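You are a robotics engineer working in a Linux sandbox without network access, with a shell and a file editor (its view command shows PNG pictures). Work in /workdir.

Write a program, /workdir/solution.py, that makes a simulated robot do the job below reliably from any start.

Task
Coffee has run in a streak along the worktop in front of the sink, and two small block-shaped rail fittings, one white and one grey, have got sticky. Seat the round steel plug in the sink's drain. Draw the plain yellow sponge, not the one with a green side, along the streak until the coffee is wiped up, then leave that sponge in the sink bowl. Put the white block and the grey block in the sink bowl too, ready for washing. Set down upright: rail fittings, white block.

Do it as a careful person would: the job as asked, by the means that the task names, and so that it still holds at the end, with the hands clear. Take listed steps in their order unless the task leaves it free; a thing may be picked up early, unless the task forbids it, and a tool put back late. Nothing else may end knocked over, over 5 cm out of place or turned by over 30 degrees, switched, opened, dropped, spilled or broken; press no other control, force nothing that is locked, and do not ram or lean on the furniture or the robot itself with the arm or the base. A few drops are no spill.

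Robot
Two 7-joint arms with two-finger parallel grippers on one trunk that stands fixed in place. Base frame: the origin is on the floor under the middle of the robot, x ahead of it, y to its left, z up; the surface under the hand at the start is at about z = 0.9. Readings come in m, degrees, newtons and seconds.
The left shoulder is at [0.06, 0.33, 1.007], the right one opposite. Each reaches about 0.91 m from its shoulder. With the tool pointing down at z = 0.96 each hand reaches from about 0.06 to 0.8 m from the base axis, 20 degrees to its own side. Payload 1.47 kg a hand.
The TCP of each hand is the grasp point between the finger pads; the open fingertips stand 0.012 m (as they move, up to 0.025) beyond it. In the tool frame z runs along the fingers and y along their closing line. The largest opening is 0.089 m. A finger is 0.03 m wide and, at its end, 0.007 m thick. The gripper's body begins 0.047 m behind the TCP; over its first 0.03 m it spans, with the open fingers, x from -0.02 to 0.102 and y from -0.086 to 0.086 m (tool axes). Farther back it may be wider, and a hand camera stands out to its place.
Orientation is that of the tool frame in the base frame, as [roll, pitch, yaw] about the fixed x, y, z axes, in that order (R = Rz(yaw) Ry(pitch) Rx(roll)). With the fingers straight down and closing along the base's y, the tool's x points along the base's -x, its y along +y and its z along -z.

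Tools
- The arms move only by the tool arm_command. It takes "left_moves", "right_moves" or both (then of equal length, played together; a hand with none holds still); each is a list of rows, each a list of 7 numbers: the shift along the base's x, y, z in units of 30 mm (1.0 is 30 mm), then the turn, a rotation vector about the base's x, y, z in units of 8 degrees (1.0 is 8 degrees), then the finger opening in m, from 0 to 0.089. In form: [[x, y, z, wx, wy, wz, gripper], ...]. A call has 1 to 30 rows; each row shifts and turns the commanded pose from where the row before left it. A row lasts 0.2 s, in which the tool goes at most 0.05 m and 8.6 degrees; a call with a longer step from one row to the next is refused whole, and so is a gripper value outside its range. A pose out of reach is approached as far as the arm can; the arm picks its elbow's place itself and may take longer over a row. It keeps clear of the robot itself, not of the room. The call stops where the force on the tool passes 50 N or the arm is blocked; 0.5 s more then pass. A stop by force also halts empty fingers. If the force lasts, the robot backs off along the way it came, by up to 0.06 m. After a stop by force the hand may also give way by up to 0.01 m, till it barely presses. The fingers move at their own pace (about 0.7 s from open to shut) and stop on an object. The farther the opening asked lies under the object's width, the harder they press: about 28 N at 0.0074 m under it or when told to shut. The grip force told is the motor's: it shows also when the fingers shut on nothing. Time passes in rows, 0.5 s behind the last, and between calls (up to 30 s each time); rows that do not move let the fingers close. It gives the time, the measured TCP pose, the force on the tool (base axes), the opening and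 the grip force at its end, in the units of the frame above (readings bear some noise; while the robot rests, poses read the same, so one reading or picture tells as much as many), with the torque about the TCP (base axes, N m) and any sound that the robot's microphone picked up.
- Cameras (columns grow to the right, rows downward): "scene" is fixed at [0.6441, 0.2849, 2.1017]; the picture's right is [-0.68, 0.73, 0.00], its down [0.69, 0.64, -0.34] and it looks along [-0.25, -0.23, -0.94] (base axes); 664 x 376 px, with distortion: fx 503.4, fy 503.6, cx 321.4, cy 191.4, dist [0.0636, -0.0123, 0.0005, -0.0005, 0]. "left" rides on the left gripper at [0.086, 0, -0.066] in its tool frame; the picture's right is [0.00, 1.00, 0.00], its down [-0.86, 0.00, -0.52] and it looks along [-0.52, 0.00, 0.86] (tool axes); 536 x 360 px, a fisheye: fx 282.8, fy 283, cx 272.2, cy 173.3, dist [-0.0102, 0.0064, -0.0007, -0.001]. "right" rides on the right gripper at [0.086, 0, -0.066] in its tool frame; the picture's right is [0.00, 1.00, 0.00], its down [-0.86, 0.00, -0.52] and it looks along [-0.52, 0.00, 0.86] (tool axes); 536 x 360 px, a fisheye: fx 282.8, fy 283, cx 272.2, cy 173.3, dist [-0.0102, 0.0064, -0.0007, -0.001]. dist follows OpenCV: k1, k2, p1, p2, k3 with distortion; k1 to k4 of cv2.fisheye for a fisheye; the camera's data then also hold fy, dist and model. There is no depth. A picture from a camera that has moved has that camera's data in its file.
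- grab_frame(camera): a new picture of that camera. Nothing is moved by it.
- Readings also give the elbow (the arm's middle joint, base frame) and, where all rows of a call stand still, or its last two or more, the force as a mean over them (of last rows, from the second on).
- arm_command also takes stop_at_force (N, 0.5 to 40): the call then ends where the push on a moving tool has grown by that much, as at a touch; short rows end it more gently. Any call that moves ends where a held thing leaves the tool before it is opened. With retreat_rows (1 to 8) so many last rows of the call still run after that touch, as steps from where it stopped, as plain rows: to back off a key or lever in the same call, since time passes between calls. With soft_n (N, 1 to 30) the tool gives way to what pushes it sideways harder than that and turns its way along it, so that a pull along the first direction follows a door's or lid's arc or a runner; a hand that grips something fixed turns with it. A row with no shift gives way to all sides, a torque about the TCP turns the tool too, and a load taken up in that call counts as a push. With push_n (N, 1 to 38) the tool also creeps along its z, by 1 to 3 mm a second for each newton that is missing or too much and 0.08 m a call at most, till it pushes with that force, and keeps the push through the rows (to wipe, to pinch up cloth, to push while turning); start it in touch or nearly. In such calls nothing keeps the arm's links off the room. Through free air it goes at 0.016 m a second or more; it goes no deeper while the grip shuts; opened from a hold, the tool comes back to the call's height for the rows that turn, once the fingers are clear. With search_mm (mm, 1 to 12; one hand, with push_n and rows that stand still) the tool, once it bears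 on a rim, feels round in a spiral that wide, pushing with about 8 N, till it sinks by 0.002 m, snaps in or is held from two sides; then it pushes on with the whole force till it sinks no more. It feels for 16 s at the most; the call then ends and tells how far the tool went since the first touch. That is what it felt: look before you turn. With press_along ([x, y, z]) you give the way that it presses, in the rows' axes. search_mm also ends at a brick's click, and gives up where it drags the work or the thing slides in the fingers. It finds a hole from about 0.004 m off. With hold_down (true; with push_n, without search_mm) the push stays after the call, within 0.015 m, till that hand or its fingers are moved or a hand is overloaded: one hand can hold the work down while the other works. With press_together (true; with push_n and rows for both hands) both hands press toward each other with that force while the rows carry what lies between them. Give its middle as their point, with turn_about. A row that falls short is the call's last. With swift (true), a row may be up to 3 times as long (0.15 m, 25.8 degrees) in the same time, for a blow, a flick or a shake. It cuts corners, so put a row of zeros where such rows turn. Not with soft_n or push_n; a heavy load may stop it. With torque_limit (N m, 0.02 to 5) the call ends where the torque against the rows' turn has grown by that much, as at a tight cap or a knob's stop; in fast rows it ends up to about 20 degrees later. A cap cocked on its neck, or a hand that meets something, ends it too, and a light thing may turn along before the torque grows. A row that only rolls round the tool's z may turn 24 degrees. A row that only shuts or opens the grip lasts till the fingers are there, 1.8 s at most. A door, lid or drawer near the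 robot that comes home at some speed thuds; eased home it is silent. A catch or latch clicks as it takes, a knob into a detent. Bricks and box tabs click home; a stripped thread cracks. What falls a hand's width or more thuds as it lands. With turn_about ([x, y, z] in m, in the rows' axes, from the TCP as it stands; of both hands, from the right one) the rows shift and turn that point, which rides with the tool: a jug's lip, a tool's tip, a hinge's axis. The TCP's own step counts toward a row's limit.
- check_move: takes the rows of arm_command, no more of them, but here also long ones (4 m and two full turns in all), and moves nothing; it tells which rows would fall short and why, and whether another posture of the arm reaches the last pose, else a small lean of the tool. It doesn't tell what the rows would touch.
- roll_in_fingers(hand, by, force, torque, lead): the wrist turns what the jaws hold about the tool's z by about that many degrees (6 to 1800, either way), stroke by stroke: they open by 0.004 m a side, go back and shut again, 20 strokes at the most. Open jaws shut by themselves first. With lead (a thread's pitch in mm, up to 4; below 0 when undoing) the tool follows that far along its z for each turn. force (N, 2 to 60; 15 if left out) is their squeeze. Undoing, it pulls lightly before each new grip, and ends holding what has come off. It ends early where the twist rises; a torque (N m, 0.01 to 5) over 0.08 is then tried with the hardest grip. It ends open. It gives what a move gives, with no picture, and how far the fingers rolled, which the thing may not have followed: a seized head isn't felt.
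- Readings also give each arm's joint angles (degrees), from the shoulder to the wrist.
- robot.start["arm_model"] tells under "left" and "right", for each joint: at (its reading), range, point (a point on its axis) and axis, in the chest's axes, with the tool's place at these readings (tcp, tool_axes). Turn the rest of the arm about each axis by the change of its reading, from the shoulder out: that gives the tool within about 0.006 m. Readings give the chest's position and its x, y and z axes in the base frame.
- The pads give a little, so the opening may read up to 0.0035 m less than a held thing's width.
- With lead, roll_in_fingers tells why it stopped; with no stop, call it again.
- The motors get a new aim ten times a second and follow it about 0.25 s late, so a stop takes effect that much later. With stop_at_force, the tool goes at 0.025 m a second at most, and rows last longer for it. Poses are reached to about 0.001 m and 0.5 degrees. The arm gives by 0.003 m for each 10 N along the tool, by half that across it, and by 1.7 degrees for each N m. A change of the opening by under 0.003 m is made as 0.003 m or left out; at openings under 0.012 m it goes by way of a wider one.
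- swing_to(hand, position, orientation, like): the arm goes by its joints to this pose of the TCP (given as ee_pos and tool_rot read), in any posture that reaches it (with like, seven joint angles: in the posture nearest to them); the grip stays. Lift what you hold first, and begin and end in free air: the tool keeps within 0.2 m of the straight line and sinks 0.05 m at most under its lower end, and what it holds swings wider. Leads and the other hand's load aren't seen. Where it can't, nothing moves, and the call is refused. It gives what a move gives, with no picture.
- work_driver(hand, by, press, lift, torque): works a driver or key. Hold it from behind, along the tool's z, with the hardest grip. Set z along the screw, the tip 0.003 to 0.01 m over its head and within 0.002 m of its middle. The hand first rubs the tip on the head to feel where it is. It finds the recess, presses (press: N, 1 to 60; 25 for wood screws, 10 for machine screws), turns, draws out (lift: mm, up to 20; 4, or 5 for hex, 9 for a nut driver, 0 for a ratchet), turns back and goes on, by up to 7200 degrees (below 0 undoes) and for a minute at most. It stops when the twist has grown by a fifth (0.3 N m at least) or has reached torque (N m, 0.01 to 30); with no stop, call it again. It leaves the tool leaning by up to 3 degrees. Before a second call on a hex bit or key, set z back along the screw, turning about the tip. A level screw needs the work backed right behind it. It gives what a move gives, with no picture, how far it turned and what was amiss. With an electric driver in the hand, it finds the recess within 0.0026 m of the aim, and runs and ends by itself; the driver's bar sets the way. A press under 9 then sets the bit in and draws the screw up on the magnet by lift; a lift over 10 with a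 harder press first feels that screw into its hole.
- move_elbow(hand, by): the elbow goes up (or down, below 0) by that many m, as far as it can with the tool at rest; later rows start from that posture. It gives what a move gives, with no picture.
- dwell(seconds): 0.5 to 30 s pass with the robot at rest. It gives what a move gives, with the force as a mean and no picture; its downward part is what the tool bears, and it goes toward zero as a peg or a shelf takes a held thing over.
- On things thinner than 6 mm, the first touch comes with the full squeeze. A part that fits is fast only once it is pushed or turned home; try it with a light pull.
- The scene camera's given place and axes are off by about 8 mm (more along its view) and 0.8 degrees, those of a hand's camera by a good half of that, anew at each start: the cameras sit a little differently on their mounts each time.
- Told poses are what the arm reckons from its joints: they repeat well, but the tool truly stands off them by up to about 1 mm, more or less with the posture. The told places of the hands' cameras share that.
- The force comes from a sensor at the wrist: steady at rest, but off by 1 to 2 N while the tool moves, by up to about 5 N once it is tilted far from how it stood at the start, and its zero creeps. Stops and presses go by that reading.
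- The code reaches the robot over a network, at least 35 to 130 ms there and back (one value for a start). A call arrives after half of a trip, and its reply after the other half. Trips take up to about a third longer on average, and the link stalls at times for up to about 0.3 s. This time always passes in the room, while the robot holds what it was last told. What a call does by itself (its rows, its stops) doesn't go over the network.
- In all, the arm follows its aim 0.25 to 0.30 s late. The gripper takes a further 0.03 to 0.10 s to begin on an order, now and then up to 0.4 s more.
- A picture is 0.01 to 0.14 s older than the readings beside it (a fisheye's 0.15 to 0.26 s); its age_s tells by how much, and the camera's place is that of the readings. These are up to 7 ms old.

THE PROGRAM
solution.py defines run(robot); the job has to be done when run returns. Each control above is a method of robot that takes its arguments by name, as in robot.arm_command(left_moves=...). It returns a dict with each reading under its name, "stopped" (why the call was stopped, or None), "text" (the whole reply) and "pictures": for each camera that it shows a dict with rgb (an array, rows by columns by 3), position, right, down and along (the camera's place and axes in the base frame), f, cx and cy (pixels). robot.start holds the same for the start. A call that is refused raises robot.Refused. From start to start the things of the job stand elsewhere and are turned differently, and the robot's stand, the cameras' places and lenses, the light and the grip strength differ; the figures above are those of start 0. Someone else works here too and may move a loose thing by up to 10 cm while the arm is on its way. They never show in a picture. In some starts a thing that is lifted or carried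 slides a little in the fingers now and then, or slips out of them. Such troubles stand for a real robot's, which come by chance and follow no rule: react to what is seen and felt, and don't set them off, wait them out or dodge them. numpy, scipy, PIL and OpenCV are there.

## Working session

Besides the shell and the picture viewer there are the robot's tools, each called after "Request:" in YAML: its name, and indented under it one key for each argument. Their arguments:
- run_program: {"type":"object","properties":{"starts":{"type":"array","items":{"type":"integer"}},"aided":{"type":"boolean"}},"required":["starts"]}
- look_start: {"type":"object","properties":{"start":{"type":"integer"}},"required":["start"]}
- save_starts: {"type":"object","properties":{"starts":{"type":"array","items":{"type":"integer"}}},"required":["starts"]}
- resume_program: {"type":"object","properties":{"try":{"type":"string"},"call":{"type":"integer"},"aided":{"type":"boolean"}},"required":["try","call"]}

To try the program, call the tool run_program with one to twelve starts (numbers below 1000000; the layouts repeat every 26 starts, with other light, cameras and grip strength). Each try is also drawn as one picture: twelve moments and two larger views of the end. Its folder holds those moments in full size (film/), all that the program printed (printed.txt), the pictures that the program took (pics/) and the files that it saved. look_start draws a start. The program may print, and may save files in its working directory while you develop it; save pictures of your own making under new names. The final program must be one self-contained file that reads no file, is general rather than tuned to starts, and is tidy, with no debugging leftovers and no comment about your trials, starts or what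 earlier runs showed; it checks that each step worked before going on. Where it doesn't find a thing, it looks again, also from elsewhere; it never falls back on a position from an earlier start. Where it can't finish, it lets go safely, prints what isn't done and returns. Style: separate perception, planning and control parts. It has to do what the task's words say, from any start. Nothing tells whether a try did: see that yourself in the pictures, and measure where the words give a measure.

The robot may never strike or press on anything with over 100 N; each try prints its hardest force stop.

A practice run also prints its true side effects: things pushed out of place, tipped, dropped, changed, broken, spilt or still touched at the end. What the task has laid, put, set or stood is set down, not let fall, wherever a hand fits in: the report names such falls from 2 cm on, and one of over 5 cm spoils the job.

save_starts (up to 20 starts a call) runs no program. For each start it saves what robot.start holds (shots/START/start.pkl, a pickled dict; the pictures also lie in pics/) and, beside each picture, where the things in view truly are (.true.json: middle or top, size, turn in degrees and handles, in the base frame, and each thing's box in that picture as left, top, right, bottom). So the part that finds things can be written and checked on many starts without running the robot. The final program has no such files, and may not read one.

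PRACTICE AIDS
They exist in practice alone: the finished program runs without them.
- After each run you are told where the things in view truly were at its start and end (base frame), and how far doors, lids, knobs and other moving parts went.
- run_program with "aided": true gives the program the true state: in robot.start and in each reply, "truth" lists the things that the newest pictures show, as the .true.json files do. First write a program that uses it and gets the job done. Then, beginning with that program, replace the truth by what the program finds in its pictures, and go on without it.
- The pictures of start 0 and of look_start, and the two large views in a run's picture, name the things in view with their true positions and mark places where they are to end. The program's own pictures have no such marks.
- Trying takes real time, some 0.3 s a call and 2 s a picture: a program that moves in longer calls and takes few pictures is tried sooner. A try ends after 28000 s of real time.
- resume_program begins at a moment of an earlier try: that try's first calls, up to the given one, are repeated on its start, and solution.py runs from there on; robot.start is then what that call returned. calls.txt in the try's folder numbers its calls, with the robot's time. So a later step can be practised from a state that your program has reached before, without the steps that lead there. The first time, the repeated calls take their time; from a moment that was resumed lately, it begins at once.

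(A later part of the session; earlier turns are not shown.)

```bash
cd /workdir && cat src/c_plan.py src/d_route.py
```

```text
# ======================================================================================
# Planning
# ======================================================================================

class Kinematics:
    """One arm, for many postures at once (joint angles in radians)."""

    def __init__(self, model, chest, chest_axes):
        to_base = np.asarray(chest_axes, float)
        self.rest = np.radians(model["at"])
        self.limits = np.radians(model["range"])
        self.points = np.asarray(model["point"]) @ to_base + chest
        self.axes = np.asarray(model["axis"]) @ to_base
        self.axes /= length(self.axes)[:, None]
        self.tcp = np.asarray(model["tcp"]) @ to_base + chest
        self.tool = Rotation.from_matrix((np.asarray(model["tool_axes"]) @ to_base).T).as_matrix()
        self.skews = [np.cross(np.eye(3), axis) for axis in self.axes]
        self.link_balls = self._link_balls()

    def _link_balls(self):
        """Balls round the links at rest, as rows of (last joint before it, x, y, z, radius)."""
        shoulder, elbow, wrist, flange = self.points[[1, 3, 5, 6]]
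        back = self.axes[4] * np.sign(self.axes[4] @ (elbow - wrist))
        up = -self.tool[:, 2]
        head = flange + up * ((wrist - flange) @ up)
        aside = self.axes[5] * np.sign(self.axes[5, 1] * shoulder[1])
        balls = [(2, shoulder + (elbow - shoulder) * t, 0.075) for t in (0.5, 0.75, 1.0)]
        balls += [(2, elbow + aside * 0.05, 0.065)]
        balls += [(3, wrist + back * 0.33, 0.065), (3, wrist + back * 0.27, 0.055)]
        balls += [(4, wrist + back * t, 0.046) for t in (0.21, 0.17, 0.13)]
        balls += [(4, wrist + back * t + aside * s, 0.040) for t, s in
                  ((0.17, 0.035), (0.13, 0.060), (0.09, 0.068), (0.045, 0.065), (0.0, 0.060))]
        balls += [(5, wrist + (head - wrist) * t, 0.045) for t in (0.0, 0.33, 0.67)]
        return np.array([(joint, *centre, radius) for joint, centre, radius in balls])

    def frames(self, joints):
        """The turn and shift of every link from where it is at rest."""
        change = joints - self.rest
        turn, shift = np.eye(3), np.zeros(3)
        turns, shifts = [], []
        for i, skew in enumerate(self.skews):
            angle = change[..., i, None, None]
            own = np.eye(3) + np.sin(angle) * skew + (1 - np.cos(angle)) * (skew @ skew)
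            shift = shift + (turn @ (self.points[i] - own @ self.points[i])[..., None])[..., 0]
            turn = turn @ own
            turns.append(turn)
            shifts.append(shift)
        return np.stack(turns, -3), np.stack(shifts, -2)

    def balls(self, joints):
        turns, shifts = self.frames(joints)
        link = self.link_balls[:, 0].astype(int)
        centres = (turns[..., link, :, :] @ self.link_balls[:, 1:4, None])[..., 0]
        return centres + shifts[..., link, :], self.link_balls[:, 4]

    def follow(self, joints, paths):
        """The postures along paths of poses, by least joint motion as the robot takes them.

        Also gives how far the tool falls short at each pose."""
        aims = tool_axes(paths)
        joints = np.broadcast_to(joints, (len(paths), 7))
        postures, misses = [], []
        for step in range(paths.shape[1]):
            for _ in range(2):
                turns, shifts = self.frames(joints)
                tcp = turns[:, 6] @ self.tcp + shifts[:, 6]
                tool = turns[:, 6] @ self.tool
                pivots = (turns @ self.points[..., None])[..., 0] + shifts
                axes = (turns @ self.axes[..., None])[..., 0]
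                rates = np.concatenate([np.cross(axes, tcp[:, None] - pivots), 0.2 * axes], -1)
                twist = np.cross(tool, aims[:, step], axis=1).sum(-1) / 2
                error = np.concatenate([paths[:, step, :3] - tcp, 0.2 * twist], -1)
                normal = rates.transpose(0, 2, 1) @ rates + 1e-4 * np.eye(6)
                change = (rates @ np.linalg.solve(normal, error[..., None]))[..., 0]
                joints = joints + np.clip(change, -0.3, 0.3)
            postures.append(joints)
            misses.append(length(error))
        return np.stack(postures, 1), np.stack(misses, 1)

    def room_in_joints(self, joints):
        """The least distance of any joint from its stop or from a stretched elbow, in degrees."""
        room = np.minimum(joints - self.limits[:, 0], self.limits[:, 1] - joints).min(-1)
        return np.degrees(np.minimum(room, joints[..., 3] - np.radians(22)))


def fingertip_reach(opening):
    """How far the fingertips stand beyond the TCP: they swing on links of 55 mm."""
    return np.sqrt(0.055 ** 2 - (opening / 2 - 0.009) ** 2) - 0.030


def gripper_balls(opening):
    """Balls round the gripper, as rows of (x, y, z, radius) in the tool frame."""
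    tip, pad = fingertip_reach(opening), opening / 2
    knee = [np.interp(opening, [0, 0.04, 0.089], values)
            for values in ([0.045, 0.062, 0.078], [-0.042, -0.049, -0.068])]
    root = np.array([pad + 0.008, tip - 0.040])
    finger = [(x, pad + 0.0035, tip - 0.004, 0.0045) for x in (-0.012, -0.004, 0.004, 0.012)]
    finger += [(x, pad + 0.007, tip - z, 0.0075)
               for x in (-0.010, 0, 0.010) for z in (0.015, 0.026, 0.037)]
    finger += [(x, *(root + (knee - root) * 0.3), 0.008) for x in (-0.007, 0.007)]
    finger += [(x, *(root + (knee - root) * t), 0.009) for x in (-0.005, 0.005) for t in (0.55, 0.8, 1)]
    finger += [(0, (knee[0] + 0.047) / 2, knee[1] - 0.009, 0.009)]
    balls = finger + [(x, -y, z, r) for x, y, z, r in finger]
    balls += [(x, y, -0.057, 0.012) for x in (-0.012, 0.012) for y in np.linspace(-0.042, 0.042, 6)]
    balls += [(0, y * (0.054 - r), z, r) for y in (-1, 0, 1)
              for z, r in ((-0.075, 0.027), (-0.095, 0.031), (-0.115, 0.034), (-0.135, 0.037))]
    balls += [(0, 0, z, 0.041) for z in (-0.160, -0.185, -0.210, -0.235, -0.258)]
    balls += [(0, y, -0.165, 0.013) for y in (-0.045, 0.045)]
    balls += [(-0.047, y, z, 0.014) for y in (-0.007, 0.007) for z in (-0.088, -0.110)]
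    balls += [(0.094, 0, -0.080, 0.021)]
    balls += [(0.080 - 0.040 * t, 0, -0.093 - 0.026 * t, 0.009) for t in (0, 0.33, 0.67, 1)]
    return np.array(balls)


def load_balls(thing, pose):
    """Balls round a box-shaped thing that the tool holds at this pose, in the tool frame."""
    size = np.array(thing.size)
    radius = min(0.008, size[2] / 2)
    spans = [np.linspace(radius, s - radius, int(s / 0.02) + 2) for s in size]
    centres = thing.points(lattice(*spans) - size * [0.5, 0.5, 0])
    return np.column_stack([(centres - pose[:3]) @ tool_axes(pose), np.full(len(centres), radius)])


def inside_bowl(offsets):
    """How far points, given from the drain, lie inside the bowl's wall."""
    beyond = np.abs(offsets[..., :2]) - (BOWL_HALF - BOWL_CORNER)
    return BOWL_CORNER - length(np.maximum(beyond, 0)) - np.minimum(beyond.max(-1), 0)


def tube_distance(points, start, end, radius):
    """The distance to a round rod, made a little longer so that bends have no gaps."""
    span = length(end - start)
    offsets = points - (start + end) / 2
    along = offsets @ (end - start) / span
    across = length(offsets - along[..., None] * (end - start) / span)
    return joined_distance(across - radius, np.abs(along) - span / 2 - 0.25 * radius)


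def body_distance(local, profile):
    """The distance to an upright body of oval sections."""
    height, half_length, half_width = profile.T
    long, wide = (np.interp(local[..., 2], height, half) for half in (half_length, half_width))
    slope = np.interp(local[..., 2], (height[1:] + height[:-1]) / 2,
                      np.diff(half_length) / np.diff(height))
    beyond = np.maximum(np.abs(local[..., 0]) - (long - wide), 0)
    sideways = (np.hypot(beyond, local[..., 1]) - wide) / np.hypot(1, slope)
    return joined_distance(sideways, local[..., 2] - height[-1])


def joined_distance(first, second):
    """The distance to what lies behind two surfaces that meet at a right angle."""
    outside = np.hypot(np.maximum(first, 0), np.maximum(second, 0))
    return outside + np.minimum(np.maximum(first, second), 0)


class Workspace:
    """A grid of the distance to the nearest obstacle, round the sink."""
    CELL, FAR = 0.005, 0.11

    def __init__(self, drain, standing):
        self.drain = drain
        self.low = np.array([drain[0] - 0.44, drain[1] - 0.66, FLOOR_Z - 0.02])
        shape = (np.array([0.80, 1.40, 0.66]) / self.CELL).astype(int)
        self.ticks = [low + self.CELL * np.arange(n) for low, n in zip(self.low, shape)]
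        x, y, z = (t.astype(np.float32) for t in np.meshgrid(*self.ticks, indexing="ij", sparse=True))
        x, y = x - np.float32(drain[0]), y - np.float32(drain[1])
        hollow = np.maximum(inside_bowl(np.stack(np.broadcast_arrays(x, y), -1)), WORKTOP_FRONT - x)
        self.grid = joined_distance(hollow.astype(np.float32), z - BOARD_Z)
        upstand = joined_distance(UPSTAND - x, z - (WORKTOP_Z + UPSTAND_HEIGHT))
        for distance in (z - FLOOR_Z, WALL - x, upstand, self.FAR):
            np.minimum(self.grid, distance, out=self.grid)
        for radius, points in TAP:
            self.add_tube(radius, np.array(points) + [drain[0], drain[1], BOARD_Z])
        for thing in standing:
            self.add_standing(thing)

    def _add(self, low, high, distance):
        window = tuple(slice(*np.searchsorted(t, [a - self.FAR, b + self.FAR]))
                       for t, a, b in zip(self.ticks, low, high))
        points = np.stack(np.meshgrid(*(t[w] for t, w in zip(self.ticks, window)), indexing="ij"), -1)
        self.grid[window] = np.minimum(self.grid[window], distance(points))

    def add_tube(self, radius, points):
        for start, end in zip(points, points[1:]):
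            self._add(np.minimum(start, end) - radius, np.maximum(start, end) + radius,
                      lambda p: tube_distance(p, start, end, radius))

    def add_standing(self, thing):
        shape = STANDING[thing.name]
        profile = np.array(shape.profile)
        reach, top = profile[:, 1].max(), profile[-1, 0]
        self._add(thing.foot - [reach, reach, 0], thing.foot + [reach, reach, top],
                  lambda p: body_distance(thing.local(p), profile))
        for radius, points in shape.tubes:
            self.add_tube(radius, thing.points(points))

    def add_box(self, thing):
        half = np.array(thing.size) / 2

        def distance(points):
            beyond = np.abs(thing.local(points) - [0, 0, half[2]]) - half
            return length(np.maximum(beyond, 0)) + np.minimum(beyond.max(-1), 0)
        self._add(thing.foot - length(half), thing.foot + 2 * length(half), distance)

    def with_things(self, things):
        """A copy in which these small things are obstacles, too."""
        other = copy.copy(self)
        other.grid = self.grid.copy()
        for thing in things:
            other.add_box(thing)
        return other

    def distance(self, points):
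        cells = np.moveaxis((points - self.low) / self.CELL, -1, 0)
        return map_coordinates(self.grid, cells, order=1, mode="nearest")

    def tool_clearance(self, poses, balls):
        centres = balls[:, :3] @ np.swapaxes(tool_axes(poses), -1, -2) + poses[..., None, :3]
        return (self.distance(centres) - balls[:, 3]).min(-1)


POSE_SCALE = np.array([1, 1, 1, 0.002, 0.003, 0.003])   # how far a turn moves the hand's parts
LEAST_CLEARANCE = 0.003


def spread(corners, count):
    """Evenly spaced poses along lines of corner poses; corners is (lines, corners, 6)."""
    legs = length(np.diff(corners, axis=1) * POSE_SCALE) + 1e-9
    ends = np.cumsum(legs, 1)
    marks = ends[:, -1:] * np.linspace(0, 1, count)
    share = np.clip((marks[..., None] - (ends - legs)[:, None]) / legs[:, None], 0, 1)
    return corners[:, :1] + share @ np.diff(corners, axis=1), ends[:, -1]


def densify(corners, step=0.004):
    corners = np.array(corners, float)[None]
    return spread(corners, int(spread(corners, 2)[1][0] / step) + 2)[0][0]


@dataclass
class Route:
    poses: np.ndarray
    clearance: np.ndarray       # of the hand, its load and the arm, at each pose
    joints: np.ndarray          # the posture at the end


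@dataclass
class Grasp:
    pose: np.ndarray
    entry: np.ndarray           # the pose from which the hand slides on in a straight line
    opening: float
    width: float
    cost: float = 0.0


@dataclass
class Planner:
    """Finds ways for one arm through one workspace."""
    arm: Kinematics
    space: Workspace

    def sweep(self, joints, paths, balls):
        """Along each path: the gap of every ball, how far it is out of reach, and the postures."""
        postures, misses = self.arm.follow(joints, paths)
        links, radii = self.arm.balls(postures)
        tool = balls[:, :3] @ np.swapaxes(tool_axes(paths), -1, -2) + paths[..., None, :3]
        gaps = np.concatenate([self.space.distance(tool) - balls[:, 3],
                               self.space.distance(links) - radii - 0.005], -1)
        strain = np.maximum(4 - self.arm.room_in_joints(postures), 0) / 10
        strain += np.maximum(misses - 0.008, 0) * 50
        return gaps, strain, postures

    def check(self, joints, corners, balls, least=LEAST_CLEARANCE):
        """The route through these corners, or None if it is out of reach or too tight."""
        poses = densify(corners)
        gaps, strain, postures = (a[0] for a in self.sweep(joints, poses[None], balls))
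        clearance = gaps.min(-1)
        if (strain > strain[0] + 0.1).any() or strain[-1] > 0:
            return None
        if clearance.min() < min(least, clearance[0] - 0.001):
            return None
        return Route(poses, clearance, postures[-1])

    def route(self, joints, start, goal, balls):
        """A roomy route from start to goal, straight if possible, or None."""
        straight = self.check(joints, [start, goal], balls)
        if straight and straight.clearance.min() >= min(0.025, *straight.clearance[[0, -1]]) - 0.001:
            return straight
        random = np.random.default_rng(0)
        open_air = self.space.drain + [-0.09, 0.06, 0.33]
        between = start + (goal - start) * np.array([0.15, 0.5, 0.85])[:, None]
        seeds = [between.copy() for _ in range(5)]
        seeds[1][:, 2] += 0.08
        seeds[2][1, :3] = open_air
        for seed, rise in ((seeds[3], 0.07), (seeds[4], 0.15)):
            seed[0], seed[2] = start, goal
            seed[[0, 2], :3] -= tool_axes(seed[[0, 2]])[..., 2] * rise
            seed[1, :3] = (open_air + seed[[0, 2], :3].mean(0)) / 2
        best = np.array(seeds)
        for scatter in np.geomspace(0.05, 0.006, 12):
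            parents = best[random.integers(len(best), size=56)]
            moved = random.random((56, 3, 1)) < 0.6
            vias = np.concatenate([best, parents + moved * random.normal(0, scatter, parents.shape)
                                   * [1, 1, 1, 500, 250, 120]])
            ends = [np.broadcast_to(end, (len(vias), 1, 6)) for end in (start, goal)]
            paths, travel = spread(np.concatenate([ends[0], vias, ends[1]], 1), 48)
            gaps, strain, _ = self.sweep(joints, paths, balls)
            nearness = (np.exp(-np.maximum(gaps, 0) / 0.006) - np.minimum(gaps, 0) / 0.001).sum(-1)
            cost = travel * (1 + 15 * nearness.mean(-1) + 300 * strain.mean(-1))
            best = vias[np.argsort(cost)[:6]]
        for vias in best:
            found = self.check(joints, [start, *vias, goal], balls)
            if found:
                return found
        return straight

    def ranked(self, joints, start, grasps, count=200):
        """The cheapest grasps that the arm reaches, with the wrist's winding filled in."""
        unlike = {}
        for grasp in sorted(grasps, key=lambda g: g.cost):
            unlike.setdefault(tuple(np.round(grasp.pose / [0.04, 0.04, 1, 5, 12, 8])), grasp)
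        tries = []
        for grasp in list(unlike.values())[:count]:
            turn = wrap(grasp.pose[3] - start[3])
            for winding in (turn, turn - 360 * np.sign(turn)):
                shift = np.array([0, 0, 0, start[3] + winding - grasp.pose[3], 0, 0])
                tries.append(replace(grasp, pose=grasp.pose + shift, entry=grasp.entry + shift))
        if not tries:
            return []
        there = spread(np.array([[start, g.entry] for g in tries]), 32)[0]
        onto = spread(np.array([[g.entry, g.pose] for g in tries]), 4)[0]
        postures, misses = (a[:, -4:] for a in self.arm.follow(joints, np.concatenate([there, onto], 1)))
        links, radii = self.arm.balls(postures)
        gaps = (self.space.distance(links) - radii - 0.005).min((1, 2))
        fine = (self.arm.room_in_joints(postures).min(1) > 6) & (misses[:, 0] < 0.004)
        reached = [replace(g, cost=g.cost + tightness(gap) + abs(g.pose[3] - start[3]) / 500)
                   for g, gap, ok in zip(tries, gaps, fine) if ok and gap > LEAST_CLEARANCE]
        return sorted(reached, key=lambda g: g.cost)


def tightness(clearance):
    return 12 * np.exp(-np.maximum(clearance, -0.02) / 0.005)


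def with_entries(space, poses, costs, opening, width, keep):
    """The best of these poses as grasps, each with the roomiest way to slide on and off."""
    balls = gripper_balls(opening)
    clearance = space.tool_clearance(poses, balls)
    order = np.argsort(costs + tightness(clearance))[:keep]
    order = order[clearance[order] > LEAST_CLEARANCE]
    if not len(order):
        return []
    poses, costs = poses[order], costs[order]
    leans = np.array([0, -20, 20, -40, 40])
    ways = np.repeat(poses[:, None], len(leans), 1)
    ways[..., 4] = np.clip(ways[..., 4] + leans, -65, 65)
    shifts = np.concatenate([-0.065 * tool_axes(ways)[..., 2], np.zeros_like(ways[..., 3:])], -1)
    along = poses[:, None, None] + shifts[:, :, None] * np.linspace(0, 1, 8)[:, None]
    total = tightness(space.tool_clearance(along, balls).min(-1)) + np.abs(leans) / 150
    return [Grasp(pose, pose + shift[way], opening, width, cost + totals[way])
            for pose, shift, cost, totals, way in zip(poses, shifts, costs, total, total.argmin(1))]


def block_grasps(space, block, awkward):
    """Grasps on two opposite sides of a block; awkward ones also meet the sides askew."""
    skews = np.arange(-21, 22, 7) if awkward else [0]
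    sides = [-10, -5, 0, 5, 10] if awkward else [0]
    tilt, offset, depth = lattice(np.arange(-45, 46, 5), [-0.010, -0.005, 0, 0.005, 0.010],
                                  [0.008, 0.014, 0.020]).T
    grasps = []
    for quarter, skew, side, gap in lattice(range(4), skews, sides, [0.006, 0.012]):
        depth_across, width = block.size[:2] if quarter % 2 == 0 else block.size[1::-1]
        span = width * np.cos(np.radians(skew)) + depth_across * abs(np.sin(np.radians(skew)))
        opening = span + 0.025 * abs(np.sin(np.radians(side))) + 2 * gap
        if opening > 0.089:
            continue
        poses = np.zeros((len(tilt), 6))
        poses[:, 3], poses[:, 4], poses[:, 5] = block.yaw + 90 * quarter + skew, tilt, side
        axes = tool_axes(poses)
        poses[:, :3] = (block.foot + [0, 0, 0.68 * block.size[2]] + axes[..., 0] * offset[:, None]
                        - axes[..., 2] * (fingertip_reach(width) - depth)[:, None])
        costs = ((tilt / 45) ** 2 + np.abs(offset) * 40 + (0.020 - depth) * 40
                 + (skew / 14) ** 2 + (side / 8) ** 2 + (0.012 - gap) * 90)
        grasps += with_entries(space, poses, costs, opening, width, 3 if awkward else 20)
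    return grasps


def knob_grasps(space, plug):
    """Grasps on the plug's knob, with the fingertips just over the disc."""
    grasps = []
    for opening, cost in ((0.044, 0.0), (0.030, 0.5)):
        yaw, tilt = lattice(np.arange(0, 360, 15), [0]).T
        poses = np.zeros((len(yaw), 6))
        poses[:, :3] = plug.foot + [0, 0, PLUG_THICKNESS + 0.003 + fingertip_reach(2 * KNOB_RADIUS)]
        poses[:, 3] = yaw
        grasps += with_entries(space, poses, np.full(len(yaw), cost), opening, 2 * KNOB_RADIUS, 24)
    return grasps


def carried(pose, thing, feet, turns):
    """The tool poses that put a thing, held at this pose, on these feet, turned by these angles."""
    poses = np.tile(pose, (len(feet), 1))
    poses[:, :3] = feet + Rotation.from_euler("z", turns, degrees=True).apply(pose[:3] - thing.foot)
    poses[:, 3] += turns
    return poses


def bowl_places(space, grasp, thing, taken):
    """Ways to stand a held thing on the bowl's floor, clear of the wall and of what is there."""
    spots = lattice(np.arange(-0.12, 0.121, 0.02), np.arange(-0.10, 0.101, 0.02), [0],
                    np.arange(-180, 180, 15))
    feet, turns = space.drain + spots[:, :3], spots[:, 3]
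    outline = lattice([-0.5, 0, 0.5], [-0.5, 0, 0.5], [0]) * thing.size
    turned = Rotation.from_euler("z", thing.yaw + turns, degrees=True).as_matrix()
    outlines = outline @ np.swapaxes(turned, 1, 2) + feet[:, None]
    room = inside_bowl(outlines - space.drain).min(1) - 0.008
    for other in taken:
        beyond = np.abs(other.local(outlines)[..., :2]) - np.array(other.size[:2]) / 2
        room = np.minimum(room, length(np.maximum(beyond, 0)).min(1))
    fits = room > 0.010
    poses = carried(grasp.pose, thing, feet[fits], turns[fits])
    costs = tightness(room[fits] * 0.6) + length(spots[fits, :2]) * 4
    return with_entries(space, poses, costs, grasp.opening, grasp.width, 200) if fits.any() else []
```

```bash
cd /workdir && cat src/e_control.py dev/e2.py dev/core.py dev/data.py
```

```text
# ======================================================================================
# Control
# ======================================================================================

OPEN = 0.089


class Dropped(Trouble):
    """The hand no longer holds its load."""


class Hand:
    """Moves one arm and keeps track of its readings."""

    def __init__(self, robot, name):
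        self.robot, self.name = robot, name
        start = robot.start
        self.arm = Kinematics(start["arm_model"][name], np.array(start["chest position"]),
                              start["chest axes"])
        self.pose = np.zeros(6)
        self.grip = OPEN
        self.load = None            # balls round what the fingers hold
        self._note(start)

    def _note(self, reply, expected_yaw=None):
        self.reply = reply
        turn = Rotation.from_euler("xyz", reply[f"{self.name}_tool_rot"], degrees=True)
        angles = Rotation.from_matrix(turn.as_matrix() * [-1, 1, -1]).as_euler("ZYX", degrees=True)
        near = self.pose[3] if expected_yaw is None else expected_yaw
        self.pose = np.array([*reply[f"{self.name}_ee_pos"], near + wrap(angles[0] - near),
                              -angles[1], angles[2]])
        self.joints = np.radians(reply[f"{self.name}_joint angles"])
        self.opening = reply[f"{self.name}_opening"]
        self.force = np.array(reply[f"{self.name}_force"])

    def balls(self):
        balls = gripper_balls(self.opening)
        return balls if self.load is None else np.vstack([balls, self.load])

    def step_through(self, poses, **options):
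        """Go through these poses, one to a row. Tells why the arm stopped early, if it did."""
        poses = np.vstack([self.pose, poses])
        turns = Rotation.from_matrix(tool_axes(poses))
        rows = np.column_stack([np.diff(poses[:, :3], axis=0) / 0.030,
                                (turns[1:] * turns[:-1].inv()).as_rotvec(degrees=True) / 8,
                                np.full(len(poses) - 1, self.grip)])
        for first in range(0, len(rows), 30):
            part = rows[first:first + 30]
            reply = self.robot.arm_command(**{f"{self.name}_moves": part.tolist()}, **options)
            self._note(reply, poses[first:first + len(part) + 1, 3][[0, -1]].mean())
            if reply["stopped"]:
                return reply["stopped"]
        return None

    def slide_to(self, pose, step=0.010, **options):
        return self.step_through(densify([self.pose, pose], step)[1:], **options)

    def follow(self, route):
        """Go along a planned route, the slower the tighter it is."""
        room = minimum_filter1d(route.clearance, 15, mode="nearest")[1:]
        steps = np.diff(route.poses, axis=0)
        rows = np.maximum(length(steps * POSE_SCALE) / np.clip(1.3 * room, 0.006, 0.036),
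                          np.abs(steps[:, 3:]).sum(1) / 7.5)
        clock = np.concatenate([[0], np.cumsum(rows + 1e-9)])
        ticks = np.linspace(0, clock[-1], int(clock[-1]) + 2)[1:]
        stopped = self.step_through(np.column_stack([np.interp(ticks, clock, column)
                                                     for column in route.poses.T]))
        if stopped:
            raise Trouble(f"the {self.name} arm was stopped on its way: {stopped}")
        if length((self.pose - route.poses[-1]) * POSE_SCALE) > 0.012:
            raise Trouble(f"the {self.name} arm fell short of its goal")

        self.grip = float(np.clip(opening, 0, OPEN))
        self.step_through([self.pose])

    def look(self):
        self._note(self.robot.dwell(seconds=0.5))
        picture = self.robot.grab_frame(camera=self.name)["pictures"][self.name]
        return View(picture, self.name, self.pose, self.balls())


import pickle, traceback
LEFT_SURVEY=[(-0.10,0.40,0.47,5,0,0),(-0.19,0.24,0.42,5,0,0),(-0.08,0.20,0.46,0,0,0),(0.03,0.24,0.47,5,8,0),(-0.02,0.04,0.37,45,10,0),(-0.02,0,0.20,90,0,0),(0,0,0.11,0,20,0)]
RIGHT_SURVEY=[(-0.02,-0.02,0.15,-80,0,0),(-0.02,-0.04,0.22,0,15,0),(-0.10,-0.22,0.40,0,0,0),(-0.19,-0.12,0.36,0,-12,0)]
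def true_standing(y0):
    T=lambda n,x,y,yaw=0,z=0.904:Thing(n,np.array([x,y+y0+0.001,z]),yaw)
    return [T('water bottle',.538,.344),T('red spray',.635,.358,-98),T('white spray',.5,.436,98),T('floor cleaner',.633,.454),T('toilet cleaner',.715,.42),T('washing tub',.63,-.38,0,0.9)]
LOG=[];DATA=[]
def log(*a): LOG.append(' '.join(str(x) for x in a))
class Spy:
    def __init__(s,r): s.r=r;s.start=r.start;s.truth={};s.note(r.start);s.t=0
    def note(s,rep):
        t=rep.get('truth',[])
        if isinstance(t,dict): t=t.get('things',sum([v if isinstance(v,list) else v['things'] for v in t.values()],[]))
        for x in t: s.truth[x['name']]=x
        s.now={x['name']:x for x in t}
    def __getattr__(s,n):
        def f(**k):
            rep=getattr(s.r,n)(**k);s.note(rep);s.t=rep.get('time',s.t)
            if rep['stopped'] and 'changed by as much' not in rep['stopped']: log('  STOP',s.t,rep['stopped'])
            for l in rep['text'].split('\n'):
                if 'sound' in l or 'heard' in l: log('  SOUND',s.t,l)
            if n=='grab_frame': s.pic=rep['pictures'][k['camera']]
            return rep
        return f
def run(robot):
    try: job(Spy(robot))
    except Exception: log(traceback.format_exc()[-600:]);print('crash')
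    open('log.txt','w').write('\n'.join(LOG)+'\n');pickle.dump(DATA,open('data.pkl','wb'))
def job(robot):
    T=robot.truth;last={}
    L,R=Hand(robot,'left'),Hand(robot,'right')
    for c,p in robot.start['pictures'].items():
        h={'left':L,'right':R}.get(c);DATA.append(dict(tag='start',cam=c,pic=p,tool=h and h.pose,opening=h and h.opening,truth=copy.deepcopy(T)))
    dr=np.array(T['sink drain']['top']);W=Workspace(dr,true_standing(dr[1]));D=np.r_[dr,0,0,0]
    def look(h,tag):
        if h: h.look()
        else: robot.grab_frame(camera='scene')
        DATA.append(dict(tag=tag,cam=h.name if h else 'scene',pic=robot.pic,tool=h and h.pose,opening=h and h.opening,truth=copy.deepcopy(T),seen=list(robot.now)))
        for n,t in T.items():
            if 'centre' not in t or 'strip' in n: continue
            c=np.array(t['centre'])
            if n in last and length(c-last[n])>0.003 and n!=held[0]: log('  MOVED',tag,robot.t,n,last[n],c,t.get('yaw'),t.get('tilt'))
            last[n]=c
    held=[None]
    def go(h,goal,S=W):
        r=Planner(h.arm,S).route(h.joints,h.pose,np.array(goal,float),h.balls())
        if r is None: raise Trouble('no route %s -> %s'%(h.pose,goal))
        h.follow(r);d=np.degrees(abs(h.joints-r.joints)).max()
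        if d>14: log('  joint diff %.0f'%d,np.round(np.degrees(h.joints)))
    def thing(n):
        t=T[n]
        if 'corners' in t:
            c=np.array(t['corners']);e=c[0]-c[1];return Thing(n,np.r_[t['centre'][:2],t['centre'][2]-.016],np.degrees(np.arctan2(e[1],e[0])),SPONGE_SIZE)
        return Thing(n,np.r_[t['centre'][:2],t['foot_top_z'][0]],t['yaw'],tuple(t['size']))
    def inhand(h,n):
        t=T[n];return np.round((np.array(t['centre'])-h.pose[:3])@tool_axes(h.pose)*1000),'tilt',t.get('tilt'),'op',h.opening
    def pick(h,n,S,gr,sq):
        for attempt in range(5):
            b=thing(n);P=Planner(h.arm,S);P2=Planner(h.arm,S.with_things([b]));G=P.ranked(h.joints,h.pose,gr(S,b))
            for g in G[:8]:
                r=P2.route(h.joints,h.pose,g.entry,gripper_balls(g.opening))
                if r and P.check(r.joints,[g.entry,g.pose],gripper_balls(g.opening)): break
            else: raise Trouble('no grasp')
            log(n,np.round(g.pose,3),round(g.cost,1),'clr %.3f'%r.clearance.min())
            h.set_grip(g.opening);h.follow(r);look(h,'entry '+n)
            if length(thing(n).foot-b.foot)>0.004: continue
            st=h.slide_to(g.pose,stop_at_force=8);look(h,'at '+n)
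            if st or length(thing(n).foot-b.foot)>0.004: log('  blocked/moved',st,h.force);h.slide_to(g.entry);look(h,'entry '+n);continue
            h.set_grip(sq);log('  closed',h.opening,h.force,h.reply[h.name+'_finger_force']);held[0]=n
            h.load=load_balls(b,g.pose);st=h.slide_to(g.pose+[0,0,.008,0,0,0]) or h.slide_to(g.entry)
            if st: raise Trouble(st)
            look(h,'lifted '+n);log('  lifted',*inhand(h,n))
            return b,g
    def put(h,b,g,pl,S,press=0):
        go(h,pl.pose+[0,0,.025,0,0,0],S);look(h,'above '+b.name);log('  above',*inhand(h,b.name))
        h.slide_to(pl.pose-[0,0,.008,0,0,0],step=0.003,stop_at_force=4);log('  touch dz %.4f'%(h.pose[2]-pl.pose[2]),h.force)
        if press: h.step_through([h.pose]*8,push_n=press);log('  press dz %.4f'%(h.pose[2]-pl.pose[2]),h.force)
        h.set_grip(g.opening);h.load=None;h.slide_to(pl.entry);look(h,'put '+b.name);held[0]=None;log('  put',T[b.name]['centre'],T[b.name].get('tilt'))
        return thing(b.name)
    def retry(h,n,f):
        for k in range(3):
            try: return f()
            except Trouble as e:
                log('  TROUBLE',robot.t,e,'pose',np.round(h.pose,3),'op',h.opening);look(h,'dropped '+n);log('  now',T[n]);held[0]=None
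                h.load=None;h.set_grip(0.06);h.slide_to(h.pose+[0,0,.02,0,0,0])
                go(h,D+(LEFT_SURVEY[2] if h is L else RIGHT_SURVEY[2]));look(h,'again '+n);log('  now',T[n])
        raise Trouble('gave up')
    parkL,parkR=[.3,.4,1.22,10,0,0],[.3,-.45,1.17,-10,0,0]
    go(L,parkL)
    for i,v in enumerate(RIGHT_SURVEY): go(R,D+v);look(R,'R%d'%i)
    go(R,parkR);look(None,'scene')
    for i,v in enumerate(LEFT_SURVEY): go(L,D+v);look(L,'L%d'%i)
    B=('rail bracket','rail end block');S=W.with_things([thing(n) for n in B])
    def do_plug():
        b,g=pick(L,'sink plug',S,knob_grasps,0)
        turns=np.arange(-180,180,15.);poses=carried(g.pose,b,np.tile(dr,(len(turns),1)),turns)
        pl=Planner(L.arm,S).ranked(L.joints,L.pose,with_entries(S,poses,0*turns,g.opening,g.width,24))[0]
        return put(L,b,g,pl,S,20)
    plug=retry(L,'sink plug',do_plug);go(L,parkL,S)
    def sponge_grasps(S,b):
        poses=np.array([[*b.foot[:2],b.foot[2]+0.010+fingertip_reach(0.045),b.yaw+k,0,0] for k in(0,180)])
        return with_entries(S,poses,np.zeros(2),0.08,0.045,2)
    def do_sponge():
        b,g=pick(R,'yellow sponge',S,sponge_grasps,0.040)
        def over(x,y): return carried(g.pose,b,np.array([[dr[0]-x,y,.9]]),np.array([-90-g.pose[3]]))[0]
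        lookp=[0.30,dr[1]-0.13,1.08,0,-15,0]
        for x in (0.263,0.259,0.256):
            a,e=over(x,dr[1]-0.175),over(x,dr[1]-0.04)
            go(R,a+[0,0,.03,0,0,0]);R.slide_to(a-[0,0,.01,0,0,0],step=0.003,stop_at_force=3);z=R.pose[2]
            e[2]=R.pose[2];st=R.slide_to(e,step=0.012,push_n=7);log('  wiped dz %.4f %.4f'%(z-a[2],R.pose[2]-a[2]),R.force,R.opening)
            if st: raise Trouble(st)
            R.slide_to(R.pose+[0,0,.05,0,0,0]);go(R,lookp);look(R,'wiped');log('  ',*inhand(R,b.name))
        pl=Planner(R.arm,S).ranked(R.joints,R.pose,[replace(x,cost=x.cost+20*(x.pose[1]-dr[1])) for x in bowl_places(S,g,b,[plug])])[0]
        return put(R,b,g,pl,S)
    taken=[plug,retry(R,'yellow sponge',do_sponge)];go(R,parkR)
    for i,n in enumerate(B):
        S=W.with_things(taken+[thing(m) for m in B[i+1:]]);go(L,D+LEFT_SURVEY[2],S.with_things([thing(n)]));look(L,'before '+n)
        def do_block():
            b,g=pick(L,n,S,lambda S,b:block_grasps(S,b,True),0.025)
            pl=Planner(L.arm,S).ranked(L.joints,L.pose,bowl_places(S,g,b,taken))[0]
            return put(L,b,g,pl,S)
        taken.append(retry(L,n,do_block))
    for i,v in enumerate([(-0.07,0.03,0.22,0,0,0),(-0.08,-0.04,0.30,30,0,0)]): go(L,D+v,W.with_things(taken));look(L,'end%d'%i)
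import sys,glob; sys.path.insert(0,'/workdir/dev')
exec(compile(''.join(open(f).read() for f in sorted(glob.glob('/workdir/src/*.py'))),'/workdir/dev/_all.py','exec'))
open('/workdir/dev/_all.py','w').write(''.join(open(f).read() for f in sorted(glob.glob('/workdir/src/*.py'))))
import pickle,json
def start(s): return pickle.load(open(f'/workdir/shots/{s}/start.pkl','rb'))
def truth(s):
    th={}
    for c in ['scene','left','right']:
        for t in json.load(open(f'/workdir/shots/{s}/pics/000_{c}.true.json'))['things']: th[t['name']]=t
    return th
def true_standing(y0):
    T=lambda n,x,y,yaw=0,z=0.904:Thing(n,np.array([x,y+y0+0.001,z]),yaw)
    return [T('water bottle',.538,.344),T('red spray',.635,.358,-98),T('white spray',.5,.436,98),T('floor cleaner',.632,.453),T('toilet cleaner',.715,.423),T('washing tub',.64,-.375,0,0.9)]
def kin(d,h): return Kinematics(d['arm_model'][h],np.array(d['chest position']),d['chest axes'])
from core import *
def load(s,run='008'):
    D=pickle.load(open(f'/workdir/runs/{run}_start{s}/data.pkl','rb'))
    for d in D: d['view']=View(d['pic'],d['cam'],d['tool'],gripper_balls(d['opening'] or 0))
    return D
def grid(ims,cols,out,scale=1.0):
    h=max(i.shape[0] for i in ims);w=max(i.shape[1] for i in ims);rows=(len(ims)+cols-1)//cols
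    M=np.zeros((rows*h,cols*w,3),np.uint8)
    for k,i in enumerate(ims): M[k//cols*h:k//cols*h+i.shape[0],k%cols*w:k%cols*w+i.shape[1]]=i
    cv2.imwrite(out,cv2.resize(M,None,fx=scale,fy=scale,interpolation=cv2.INTER_CUBIC if scale>1 else cv2.INTER_AREA)[...,::-1])
def lab(im,t):
    im=np.ascontiguousarray(im).copy();cv2.putText(im,str(t),(3,14),0,0.45,(255,0,0),1);return im
import os
def loadc(s,run='008'):
    D=load(s,run);f=f'/workdir/runs/{run}_start{s}/cal.pkl'
    if not os.path.exists(f):
        c,M,n,_=calibrate([d['view'] for d in D if d['tag']=='start' or d['tag'][0] in 'LR'],find_drain([d['view'] for d in D[:3]]));pickle.dump((c,M),open(f,'wb'));print('cal',s,n.count('left'),n.count('right'))
    c,M=pickle.load(open(f,'rb'))
    for d in D:
        if d['cam'] in M: d['view'].set_mount(M[d['cam']])
    return D,c
SS=(28,29,31,32,33,37,38,41,43,46,47,51)
def tubes(im,v,T,o,n=3):
    for r,pts in T:
        pts=np.array(pts)+o
        for a,b in zip(pts,pts[1:]):
            ax=(b-a)/length(b-a);u=np.cross(ax,[1,0,0.1]);u/=length(u);w=np.cross(ax,u);c=circle(40)
            for t in np.linspace(0,1,n):
                P=a+(b-a)*t+r*(c[:,:1]*u+c[:,1:2]*w)
                for q in v.project(P): cv2.circle(im,tuple(int(x) for x in q),1,(0,255,0),-1)

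NAME={'sink plug':PLUG,'yellow sponge':SPONGE,'rail bracket':WHITE,'rail end block':GREY}
def tt(d,n):
    t=d['truth'][n]
    if 'corners' in t:
        c=np.array(t['corners']);e=c[0]-c[1];return Thing(SPONGE,np.r_[t['centre'][:2],t['centre'][2]-.016],np.degrees(np.arctan2(e[1],e[0])),SIZES[SPONGE])
    return Thing(NAME[n],np.r_[t['centre'][:2],t['foot_top_z'][0]],t['yaw'],tuple(t['size']))
def tags(D,*T): return [d for d in D if d['tag'] in T]
def views(D,*T): return [d['view'] for d in tags(D,*T)]
def crop(v,thing,edges=None,half=0.05,px=220,draw=True):
    c=thing.foot+[0,0,thing.size[2]/2];q=v.project(c);r=max(12,v.focal[0]*half/length(c-v.position));k=px/(2*r)
    im=cv2.warpAffine(v.rgb,np.array([[k,0,px/2-k*q[0]],[0,k,px/2-k*q[1]]]),(px,px),flags=cv2.INTER_CUBIC)
    if edges:
        for p in v.project(thing.points(edges(thing,v.position)[0])): cv2.circle(im,tuple(((p-q)*k+px/2).round().astype(int).tolist()),1,(255,0,0),-1)
    return im
```

```bash
cd /workdir && cat dev/e3.py | head -100; cat dev/t.py; ls runs/008_start28 runs/009_start69; cat runs/008_start28/log.txt; cat runs/008_start31/log.txt
```

```text
import pickle, traceback
LEFT_SURVEY=[(-0.12,0.42,0.47,5,0,0),(-0.02,0.40,0.51,5,25,0),(-0.19,0.24,0.42,5,0,0),(-0.06,0.22,0.47,20,25,0),(0.04,0.24,0.48,10,12,0),(0.07,0.25,0.51,35,25,0),(-0.03,0.04,0.39,50,22,0),(-0.02,0,0.20,90,0,0),(0,0,0.11,0,20,0)]
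RIGHT_SURVEY=[(-0.02,-0.02,0.15,-80,0,0),(-0.02,-0.04,0.22,0,15,0),(-0.04,-0.20,0.40,-25,10,0),(-0.09,-0.36,0.42,-22,10,0),(-0.19,-0.14,0.36,-5,-8,0)]
def true_standing(y0):
    T=lambda n,x,y,yaw=0,z=0.904:Thing(n,np.array([x,y+y0+0.001,z]),yaw)
    return [T('water bottle',.538,.344),T('red spray',.635,.358,-98),T('white spray',.5,.436,98),T('floor cleaner',.633,.454),T('toilet cleaner',.715,.42),T('washing tub',.63,-.38,0,0.9)]
LOG=[];DATA=[]
def log(*a): LOG.append(' '.join(str(x) for x in a))
class Spy:
    def __init__(s,r): s.r=r;s.start=r.start;s.truth={};s.note(r.start);s.t=0
    def note(s,rep):
        t=rep.get('truth',[])
        if isinstance(t,dict): t=t.get('things',sum([v if isinstance(v,list) else v['things'] for v in t.values()],[]))
        for x in t: s.truth[x['name']]=x
        s.now={x['name']:x for x in t}
    def __getattr__(s,n):
        def f(**k):
            rep=getattr(s.r,n)(**k);s.note(rep);s.t=rep.get('time',s.t)
            if rep['stopped'] and 'changed by as much' not in rep['stopped']: log('  STOP',s.t,rep['stopped'])
            for l in rep['text'].split('\n'):
                if 'sound' in l or 'heard' in l: log('  SOUND',s.t,l)
            if n=='grab_frame': s.pic=rep['pictures'][k['camera']]
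            return rep
        return f
def run(robot):
    try: job(Spy(robot))
    except Exception: log(traceback.format_exc()[-600:]);print('crash')
    open('log.txt','w').write('\n'.join(LOG)+'\n');pickle.dump(DATA,open('data.pkl','wb'))
def job(robot):
    T=robot.truth;last={}
    L,R=Hand(robot,'left'),Hand(robot,'right')
    for c,p in robot.start['pictures'].items():
        h={'left':L,'right':R}.get(c);DATA.append(dict(tag='start',cam=c,pic=p,tool=h and h.pose,opening=h and h.opening,truth=copy.deepcopy(T)))
    dr=np.array(T['sink drain']['top']);W=Workspace(dr,true_standing(dr[1]));D=np.r_[dr,0,0,0]
    def look(h,tag):
        if h: h.look()
        else: robot.grab_frame(camera='scene')
        DATA.append(dict(tag=tag,cam=h.name if h else 'scene',pic=robot.pic,tool=h and h.pose,opening=h and h.opening,truth=copy.deepcopy(T),seen=list(robot.now)))
        for n,t in T.items():
            if 'centre' not in t or 'strip' in n: continue
            c=np.array(t['centre'])
            if n in last and length(c-last[n])>0.003 and n!=held[0]: log('  MOVED',tag,robot.t,n,last[n],c,t.get('yaw'),t.get('tilt'))
            last[n]=c
    held=[None]
    def go(h,goal,S=W):
        r=Planner(h.arm,S).route(h.joints,h.pose,np.array(goal,float),h.balls())
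        if r is None: raise Trouble('no route %s -> %s'%(h.pose,goal))
        h.follow(r);d=np.degrees(abs(h.joints-r.joints)).max()
        if d>14: log('  joint diff %.0f'%d,np.round(np.degrees(h.joints)))
    def thing(n):
        t=T[n]
        if 'corners' in t:
            c=np.array(t['corners']);e=c[0]-c[1];return Thing(n,np.r_[t['centre'][:2],t['centre'][2]-.016],np.degrees(np.arctan2(e[1],e[0])),SPONGE_SIZE)
        return Thing(n,np.r_[t['centre'][:2],t['foot_top_z'][0]],t['yaw'],tuple(t['size']))
    def inhand(h,n):
        t=T[n];return np.round((np.array(t['centre'])-h.pose[:3])@tool_axes(h.pose)*1000),'tilt',t.get('tilt'),'op',h.opening
    def pick(h,n,S,gr,sq):
        for attempt in range(5):
            b=thing(n);P=Planner(h.arm,S);P2=Planner(h.arm,S.with_things([b]));G=P.ranked(h.joints,h.pose,gr(S,b))
            for g in G[:8]:
                r=P2.route(h.joints,h.pose,g.entry,gripper_balls(g.opening))
                if r and P.check(r.joints,[g.entry,g.pose],gripper_balls(g.opening)): break
            else: raise Trouble('no grasp')
            log(n,np.round(g.pose,3),round(g.cost,1),'clr %.3f'%r.clearance.min())
            h.set_grip(g.opening);h.follow(r);look(h,'entry '+n)
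            if length(thing(n).foot-b.foot)>0.004: continue
            st=h.slide_to(g.pose,stop_at_force=8);look(h,'at '+n)
            if st or length(thing(n).foot-b.foot)>0.004: log('  blocked/moved',st,h.force);h.slide_to(g.entry);look(h,'entry '+n);continue
            h.set_grip(sq);log('  closed',h.opening,h.force,h.reply[h.name+'_finger_force']);held[0]=n
            h.load=load_balls(b,g.pose);st=h.slide_to(g.pose+[0,0,.008,0,0,0]) or h.slide_to(g.entry)
            if st: raise Trouble(st)
            look(h,'lifted '+n);log('  lifted',*inhand(h,n))
            return b,g
    def put(h,b,g,pl,S,press=0):
        go(h,pl.pose+[0,0,.025,0,0,0],S);look(h,'above '+b.name);log('  above',*inhand(h,b.name))
        h.slide_to(pl.pose-[0,0,.008,0,0,0],step=0.003,stop_at_force=4);log('  touch dz %.4f'%(h.pose[2]-pl.pose[2]),h.force)
        if press: h.step_through([h.pose]*8,push_n=press);log('  press dz %.4f'%(h.pose[2]-pl.pose[2]),h.force)
        h.set_grip(g.opening);h.load=None;h.slide_to(pl.entry);look(h,'put '+b.name);held[0]=None;log('  put',T[b.name]['centre'],T[b.name].get('tilt'))
        return thing(b.name)
    def retry(h,n,f):
        for k in range(3):
            try: return f()
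            except Trouble as e:
                log('  TROUBLE',robot.t,e,'pose',np.round(h.pose,3),'op',h.opening);look(h,'dropped '+n);log('  now',T[n]);held[0]=None
                h.load=None;h.set_grip(0.06);h.slide_to(h.pose+[0,0,.02,0,0,0])
                go(h,D+(LEFT_SURVEY[2] if h is L else RIGHT_SURVEY[2]));look(h,'again '+n);log('  now',T[n])
        raise Trouble('gave up')
    parkL,parkR=[.3,.4,1.22,10,0,0],[.3,-.45,1.17,-25,0,0]
    go(L,parkL)
    for i,v in enumerate(RIGHT_SURVEY): go(R,D+v);look(R,'R%d'%i)
    go(R,parkR)
    for i,v in enumerate(LEFT_SURVEY): go(L,D+v);look(L,'L%d'%i)
from core import *
import time
for s in map(int,sys.argv[1:]):
    th=truth(s);d=start(s);dr=np.array(th['sink drain']['top']);W=Workspace(dr,true_standing(dr[1]));K=kin(d,'left')
    mk=lambda n:Thing(n,np.array(th[n]['centre'][:2]+[.904]),th[n]['yaw'],tuple(th[n]['size']))
    plug=Thing('plug',dr,0,(.068,.068,.017));taken=[plug,Thing('sp',dr+[0,-0.095,0],0,SPONGE_SIZE)]
    q=K.rest;p=np.r_[K.tcp,0,0,0];P=Planner(K,W)
    home=np.r_[dr[0]-.09,dr[1]+.12,1.12,0,0,0];q=P.route(q,p,home,gripper_balls(.089)).joints;p=home
    todo=[mk('rail bracket'),mk('rail end block')]
    for i,b in enumerate(todo):
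        t0=time.time();S=W.with_things(taken+todo[i+1:]);P=Planner(K,S);P2=Planner(K,S.with_things([b]))
        G=P.ranked(q,p,block_grasps(S,b,False))
        if not G or G[0].cost>2: G=sorted(G+P.ranked(q,p,block_grasps(S,b,True)),key=lambda g:g.cost)
        t1=time.time();ok=False
        for n,g in enumerate(G[:8]):
            r1=P2.route(q,p,g.entry,gripper_balls(g.opening))
            if not r1: print('   no route',np.round(g.pose[3:]));continue
            r2=P.check(r1.joints,[g.entry,g.pose],gripper_balls(g.opening))
            if not r2: print('   no entry');continue
            L=np.vstack([gripper_balls(g.width),load_balls(b,g.pose)])
            r3=P.check(r2.joints,[g.pose,g.pose+[0,0,.008,0,0,0],g.entry],L)
            if not r3: print('   no exit');continue
            PL=P.ranked(r3.joints,g.entry,bowl_places(S,g,b,taken))
            for pl in PL[:3]:
                r4=P.route(r3.joints,g.entry,pl.pose+[0,0,.03,0,0,0],L)
                if r4: ok=True;break
            else: print('   no place',len(PL))
            if ok: break
        if not ok: print(s,b.name,'FAIL',len(G));continue
        print(s,b.name[5:8],n,'cost %.1f'%g.cost,np.round(g.pose[3:]),'skew %.0f op %.3f'%(wrap(g.pose[3]-b.yaw,90),g.opening),'clr',[int(r.clearance.min()*1000) for r in(r1,r2)],int(r3.clearance[4:].min()*1000),int(r4.clearance.min()*1000),'place',np.round(pl.pose[:2]-dr[:2],2),round(pl.pose[3]),'%.1f'%pl.cost,'t %.1f %.1f'%(t1-t0,time.time()-t1),flush=True)
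        tn=pl.pose[3]-g.pose[3];taken.append(Thing('',pl.pose[:3]+turn_z(tn)@(b.foot-g.pose[:3]),b.yaw+tn,b.size))
runs/008_start28:
cal.pkl
calls.txt
data.pkl
film
film.png
log.txt
pics
printed.txt
solution.py

runs/009_start69:
cal.pkl
calls.txt
data.pkl
film
film.png
log.txt
pics
printed.txt
solution.py
sink plug [ 0.345  0.228  0.936 -0.     0.     0.   ] 2.4 clr 0.030
  closed 0.018 [-0.1  0.1  0. ] 25.6
  lifted [ 1.  1. 24.] tilt 1 op 0.018
  above [ 0.  1. 24.] tilt 0 op 0.018
  touch dz 0.0004 [0.3 0.3 0.6]
  press dz -0.0027 [-4.2  3.5 20.4]
  put [0.486, -0.002, 0.762] 0
yellow sponge [ 0.44  -0.29   0.933 -9.567  0.     0.   ] 0.9 clr 0.024
  closed 0.042 [-0.6  0.2  3.5] 7.6
  lifted [-1. -0. 22.] tilt None op 0.0416
  wiped dz 0.0043 -0.0015 [ 0.  -3.8  5.5] 0.0423
   [ 0. -1. 22.] tilt None op 0.0416
  wiped dz 0.0042 -0.0020 [ 0.3 -4.2  6. ] 0.0423
   [-0. -0. 22.] tilt None op 0.0416
  wiped dz 0.0042 -0.0017 [-0.2 -3.6  5.6] 0.0423
   [-0. -1. 22.] tilt None op 0.0416
  above [-0. -1. 22.] tilt None op 0.0416
  touch dz 0.0036 [-0.2 -0.1  1.9]
  put [0.405, -0.062, 0.77] None
rail bracket [ 0.485  0.242  0.944 25.     0.     0.   ] 0.6 clr 0.029
  closed 0.0396 [0.1 0.4 0.3] 26.0
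  lifted [-0.  0. 18.] tilt 0 op 0.0396
  above [ 1.  0. 17.] tilt 0 op 0.0396
  touch dz 0.0001 [0.3 0.1 0.3]
  put [0.405, 0.059, 0.776] 0
rail end block [  0.633   0.238   0.951  87.     10.    -10.   ] 3.6 clr 0.017
  closed 0.0432 [-0.3  0.   2.5] 25.5
  lifted [ 2.  1. 26.] tilt 5 op 0.0413
  above [ 1.  1. 25.] tilt 5 op 0.0413
  touch dz 0.0034 [ 0.  -0.1  0.5]
  put [0.565, 0.079, 0.777] 0
sink plug [ 0.345  0.178  0.936 -0.     0.     0.   ] 2.4 clr 0.029
  closed 0.018 [-0.2  0.1  0.3] 27.8
  lifted [-0. -1. 24.] tilt 0 op 0.018
  above [ 0. -1. 24.] tilt 1 op 0.018
  touch dz 0.0003 [ 0.  -0.1  0.1]
  press dz -0.0030 [-4.6  4.2 20.5]
  put [0.486, -0.053, 0.762] 0
yellow sponge [ 0.44  -0.34   0.933 -9.567  0.     0.   ] 0.9 clr 0.024
  closed 0.0428 [-0.4  0.1  3.2] 7.8
  lifted [-0. -0. 23.] tilt None op 0.0423
  wiped dz 0.0036 -0.0024 [ 0.  -3.7  5.6] 0.0428
   [-0. -0. 22.] tilt None op 0.0423
  wiped dz 0.0033 -0.0024 [-0.4 -3.3  5.5] 0.0428
   [ 0. -0. 22.] tilt None op 0.0423
  wiped dz 0.0041 -0.0030 [-0.6 -3.7  6.1] 0.0428
   [-0. -0. 21.] tilt None op 0.0423
  above [ 0. -0. 21.] tilt None op 0.0423
  touch dz 0.0024 [-0.1  0.4  1.8]
  put [0.406, -0.111, 0.77] None
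rail bracket [ 0.447  0.259  0.949 42.    15.     0.   ] 0.8 clr 0.030
  closed 0.0396 [ 0.9 -0.3  1.2] 28.3
  lifted [ 3. -0. 23.] tilt 1 op 0.0396
  above [ 2.  0. 23.] tilt 0 op 0.0396
  touch dz -0.0001 [ 0.2 -0.3  0.8]
  put [0.585, -0.051, 0.776] 0
rail end block [  0.624   0.171   0.943 158.    -35.     -5.   ] 5.2 clr 0.010
  blocked/moved stopped in row 7 (left hand): the force on the tool changed by as much as was asked; the commanded pose now lies on the row's line, as far along as the tool got [ 0.8 -0.3  0.3]
rail end block [  0.624   0.171   0.943 158.    -35.     -5.   ] 5.0 clr 0.009
  blocked/moved stopped in row 7 (left hand): the force on the tool changed by as much as was asked; the commanded pose now lies on the row's line, as far along as the tool got [ 0.6 -0.2  0.8]
rail end block [  0.624   0.171   0.943 158.    -35.     -5.   ] 5.0 clr 0.010
  blocked/moved stopped in row 7 (left hand): the force on the tool changed by as much as was asked; the commanded pose now lies on the row's line, as far along as the tool got [0.  0.7 0.7]
rail end block [  0.624   0.171   0.943 158.    -35.     -5.   ] 5.0 clr 0.010
  blocked/moved stopped in row 7 (left hand): the force on the tool changed by as much as was asked; the commanded pose now lies on the row's line, as far along as the tool got [-2.1  0.   1.5]
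rail end block [  0.624   0.171   0.943 158.    -35.     -5.   ] 5.1 clr 0.009
  blocked/moved stopped in row 7 (left hand): the force on the tool changed by as much as was asked; the commanded pose now lies on the row's line, as far along as the tool got [-2.1  0.8  1.2]
Traceback (most recent call last):
  File "solution.py", line 705, in run
    try: job(Spy(robot))
         ~~~^^^^^^^^^^^^
  File "solution.py", line 801, in job
    taken.append(retry(L,n,do_block))
                 ~~~~~^^^^^^^^^^^^^^
  File "solution.py", line 761, in retry
    try: return f()
                ~^^
  File "solution.py", line 798, in do_block
    b,g=pick(L,n,S,lambda S,b:block_grasps(S,b,True),0.025)
    ^^^
TypeError: cannot unpack non-iterable NoneType object
```

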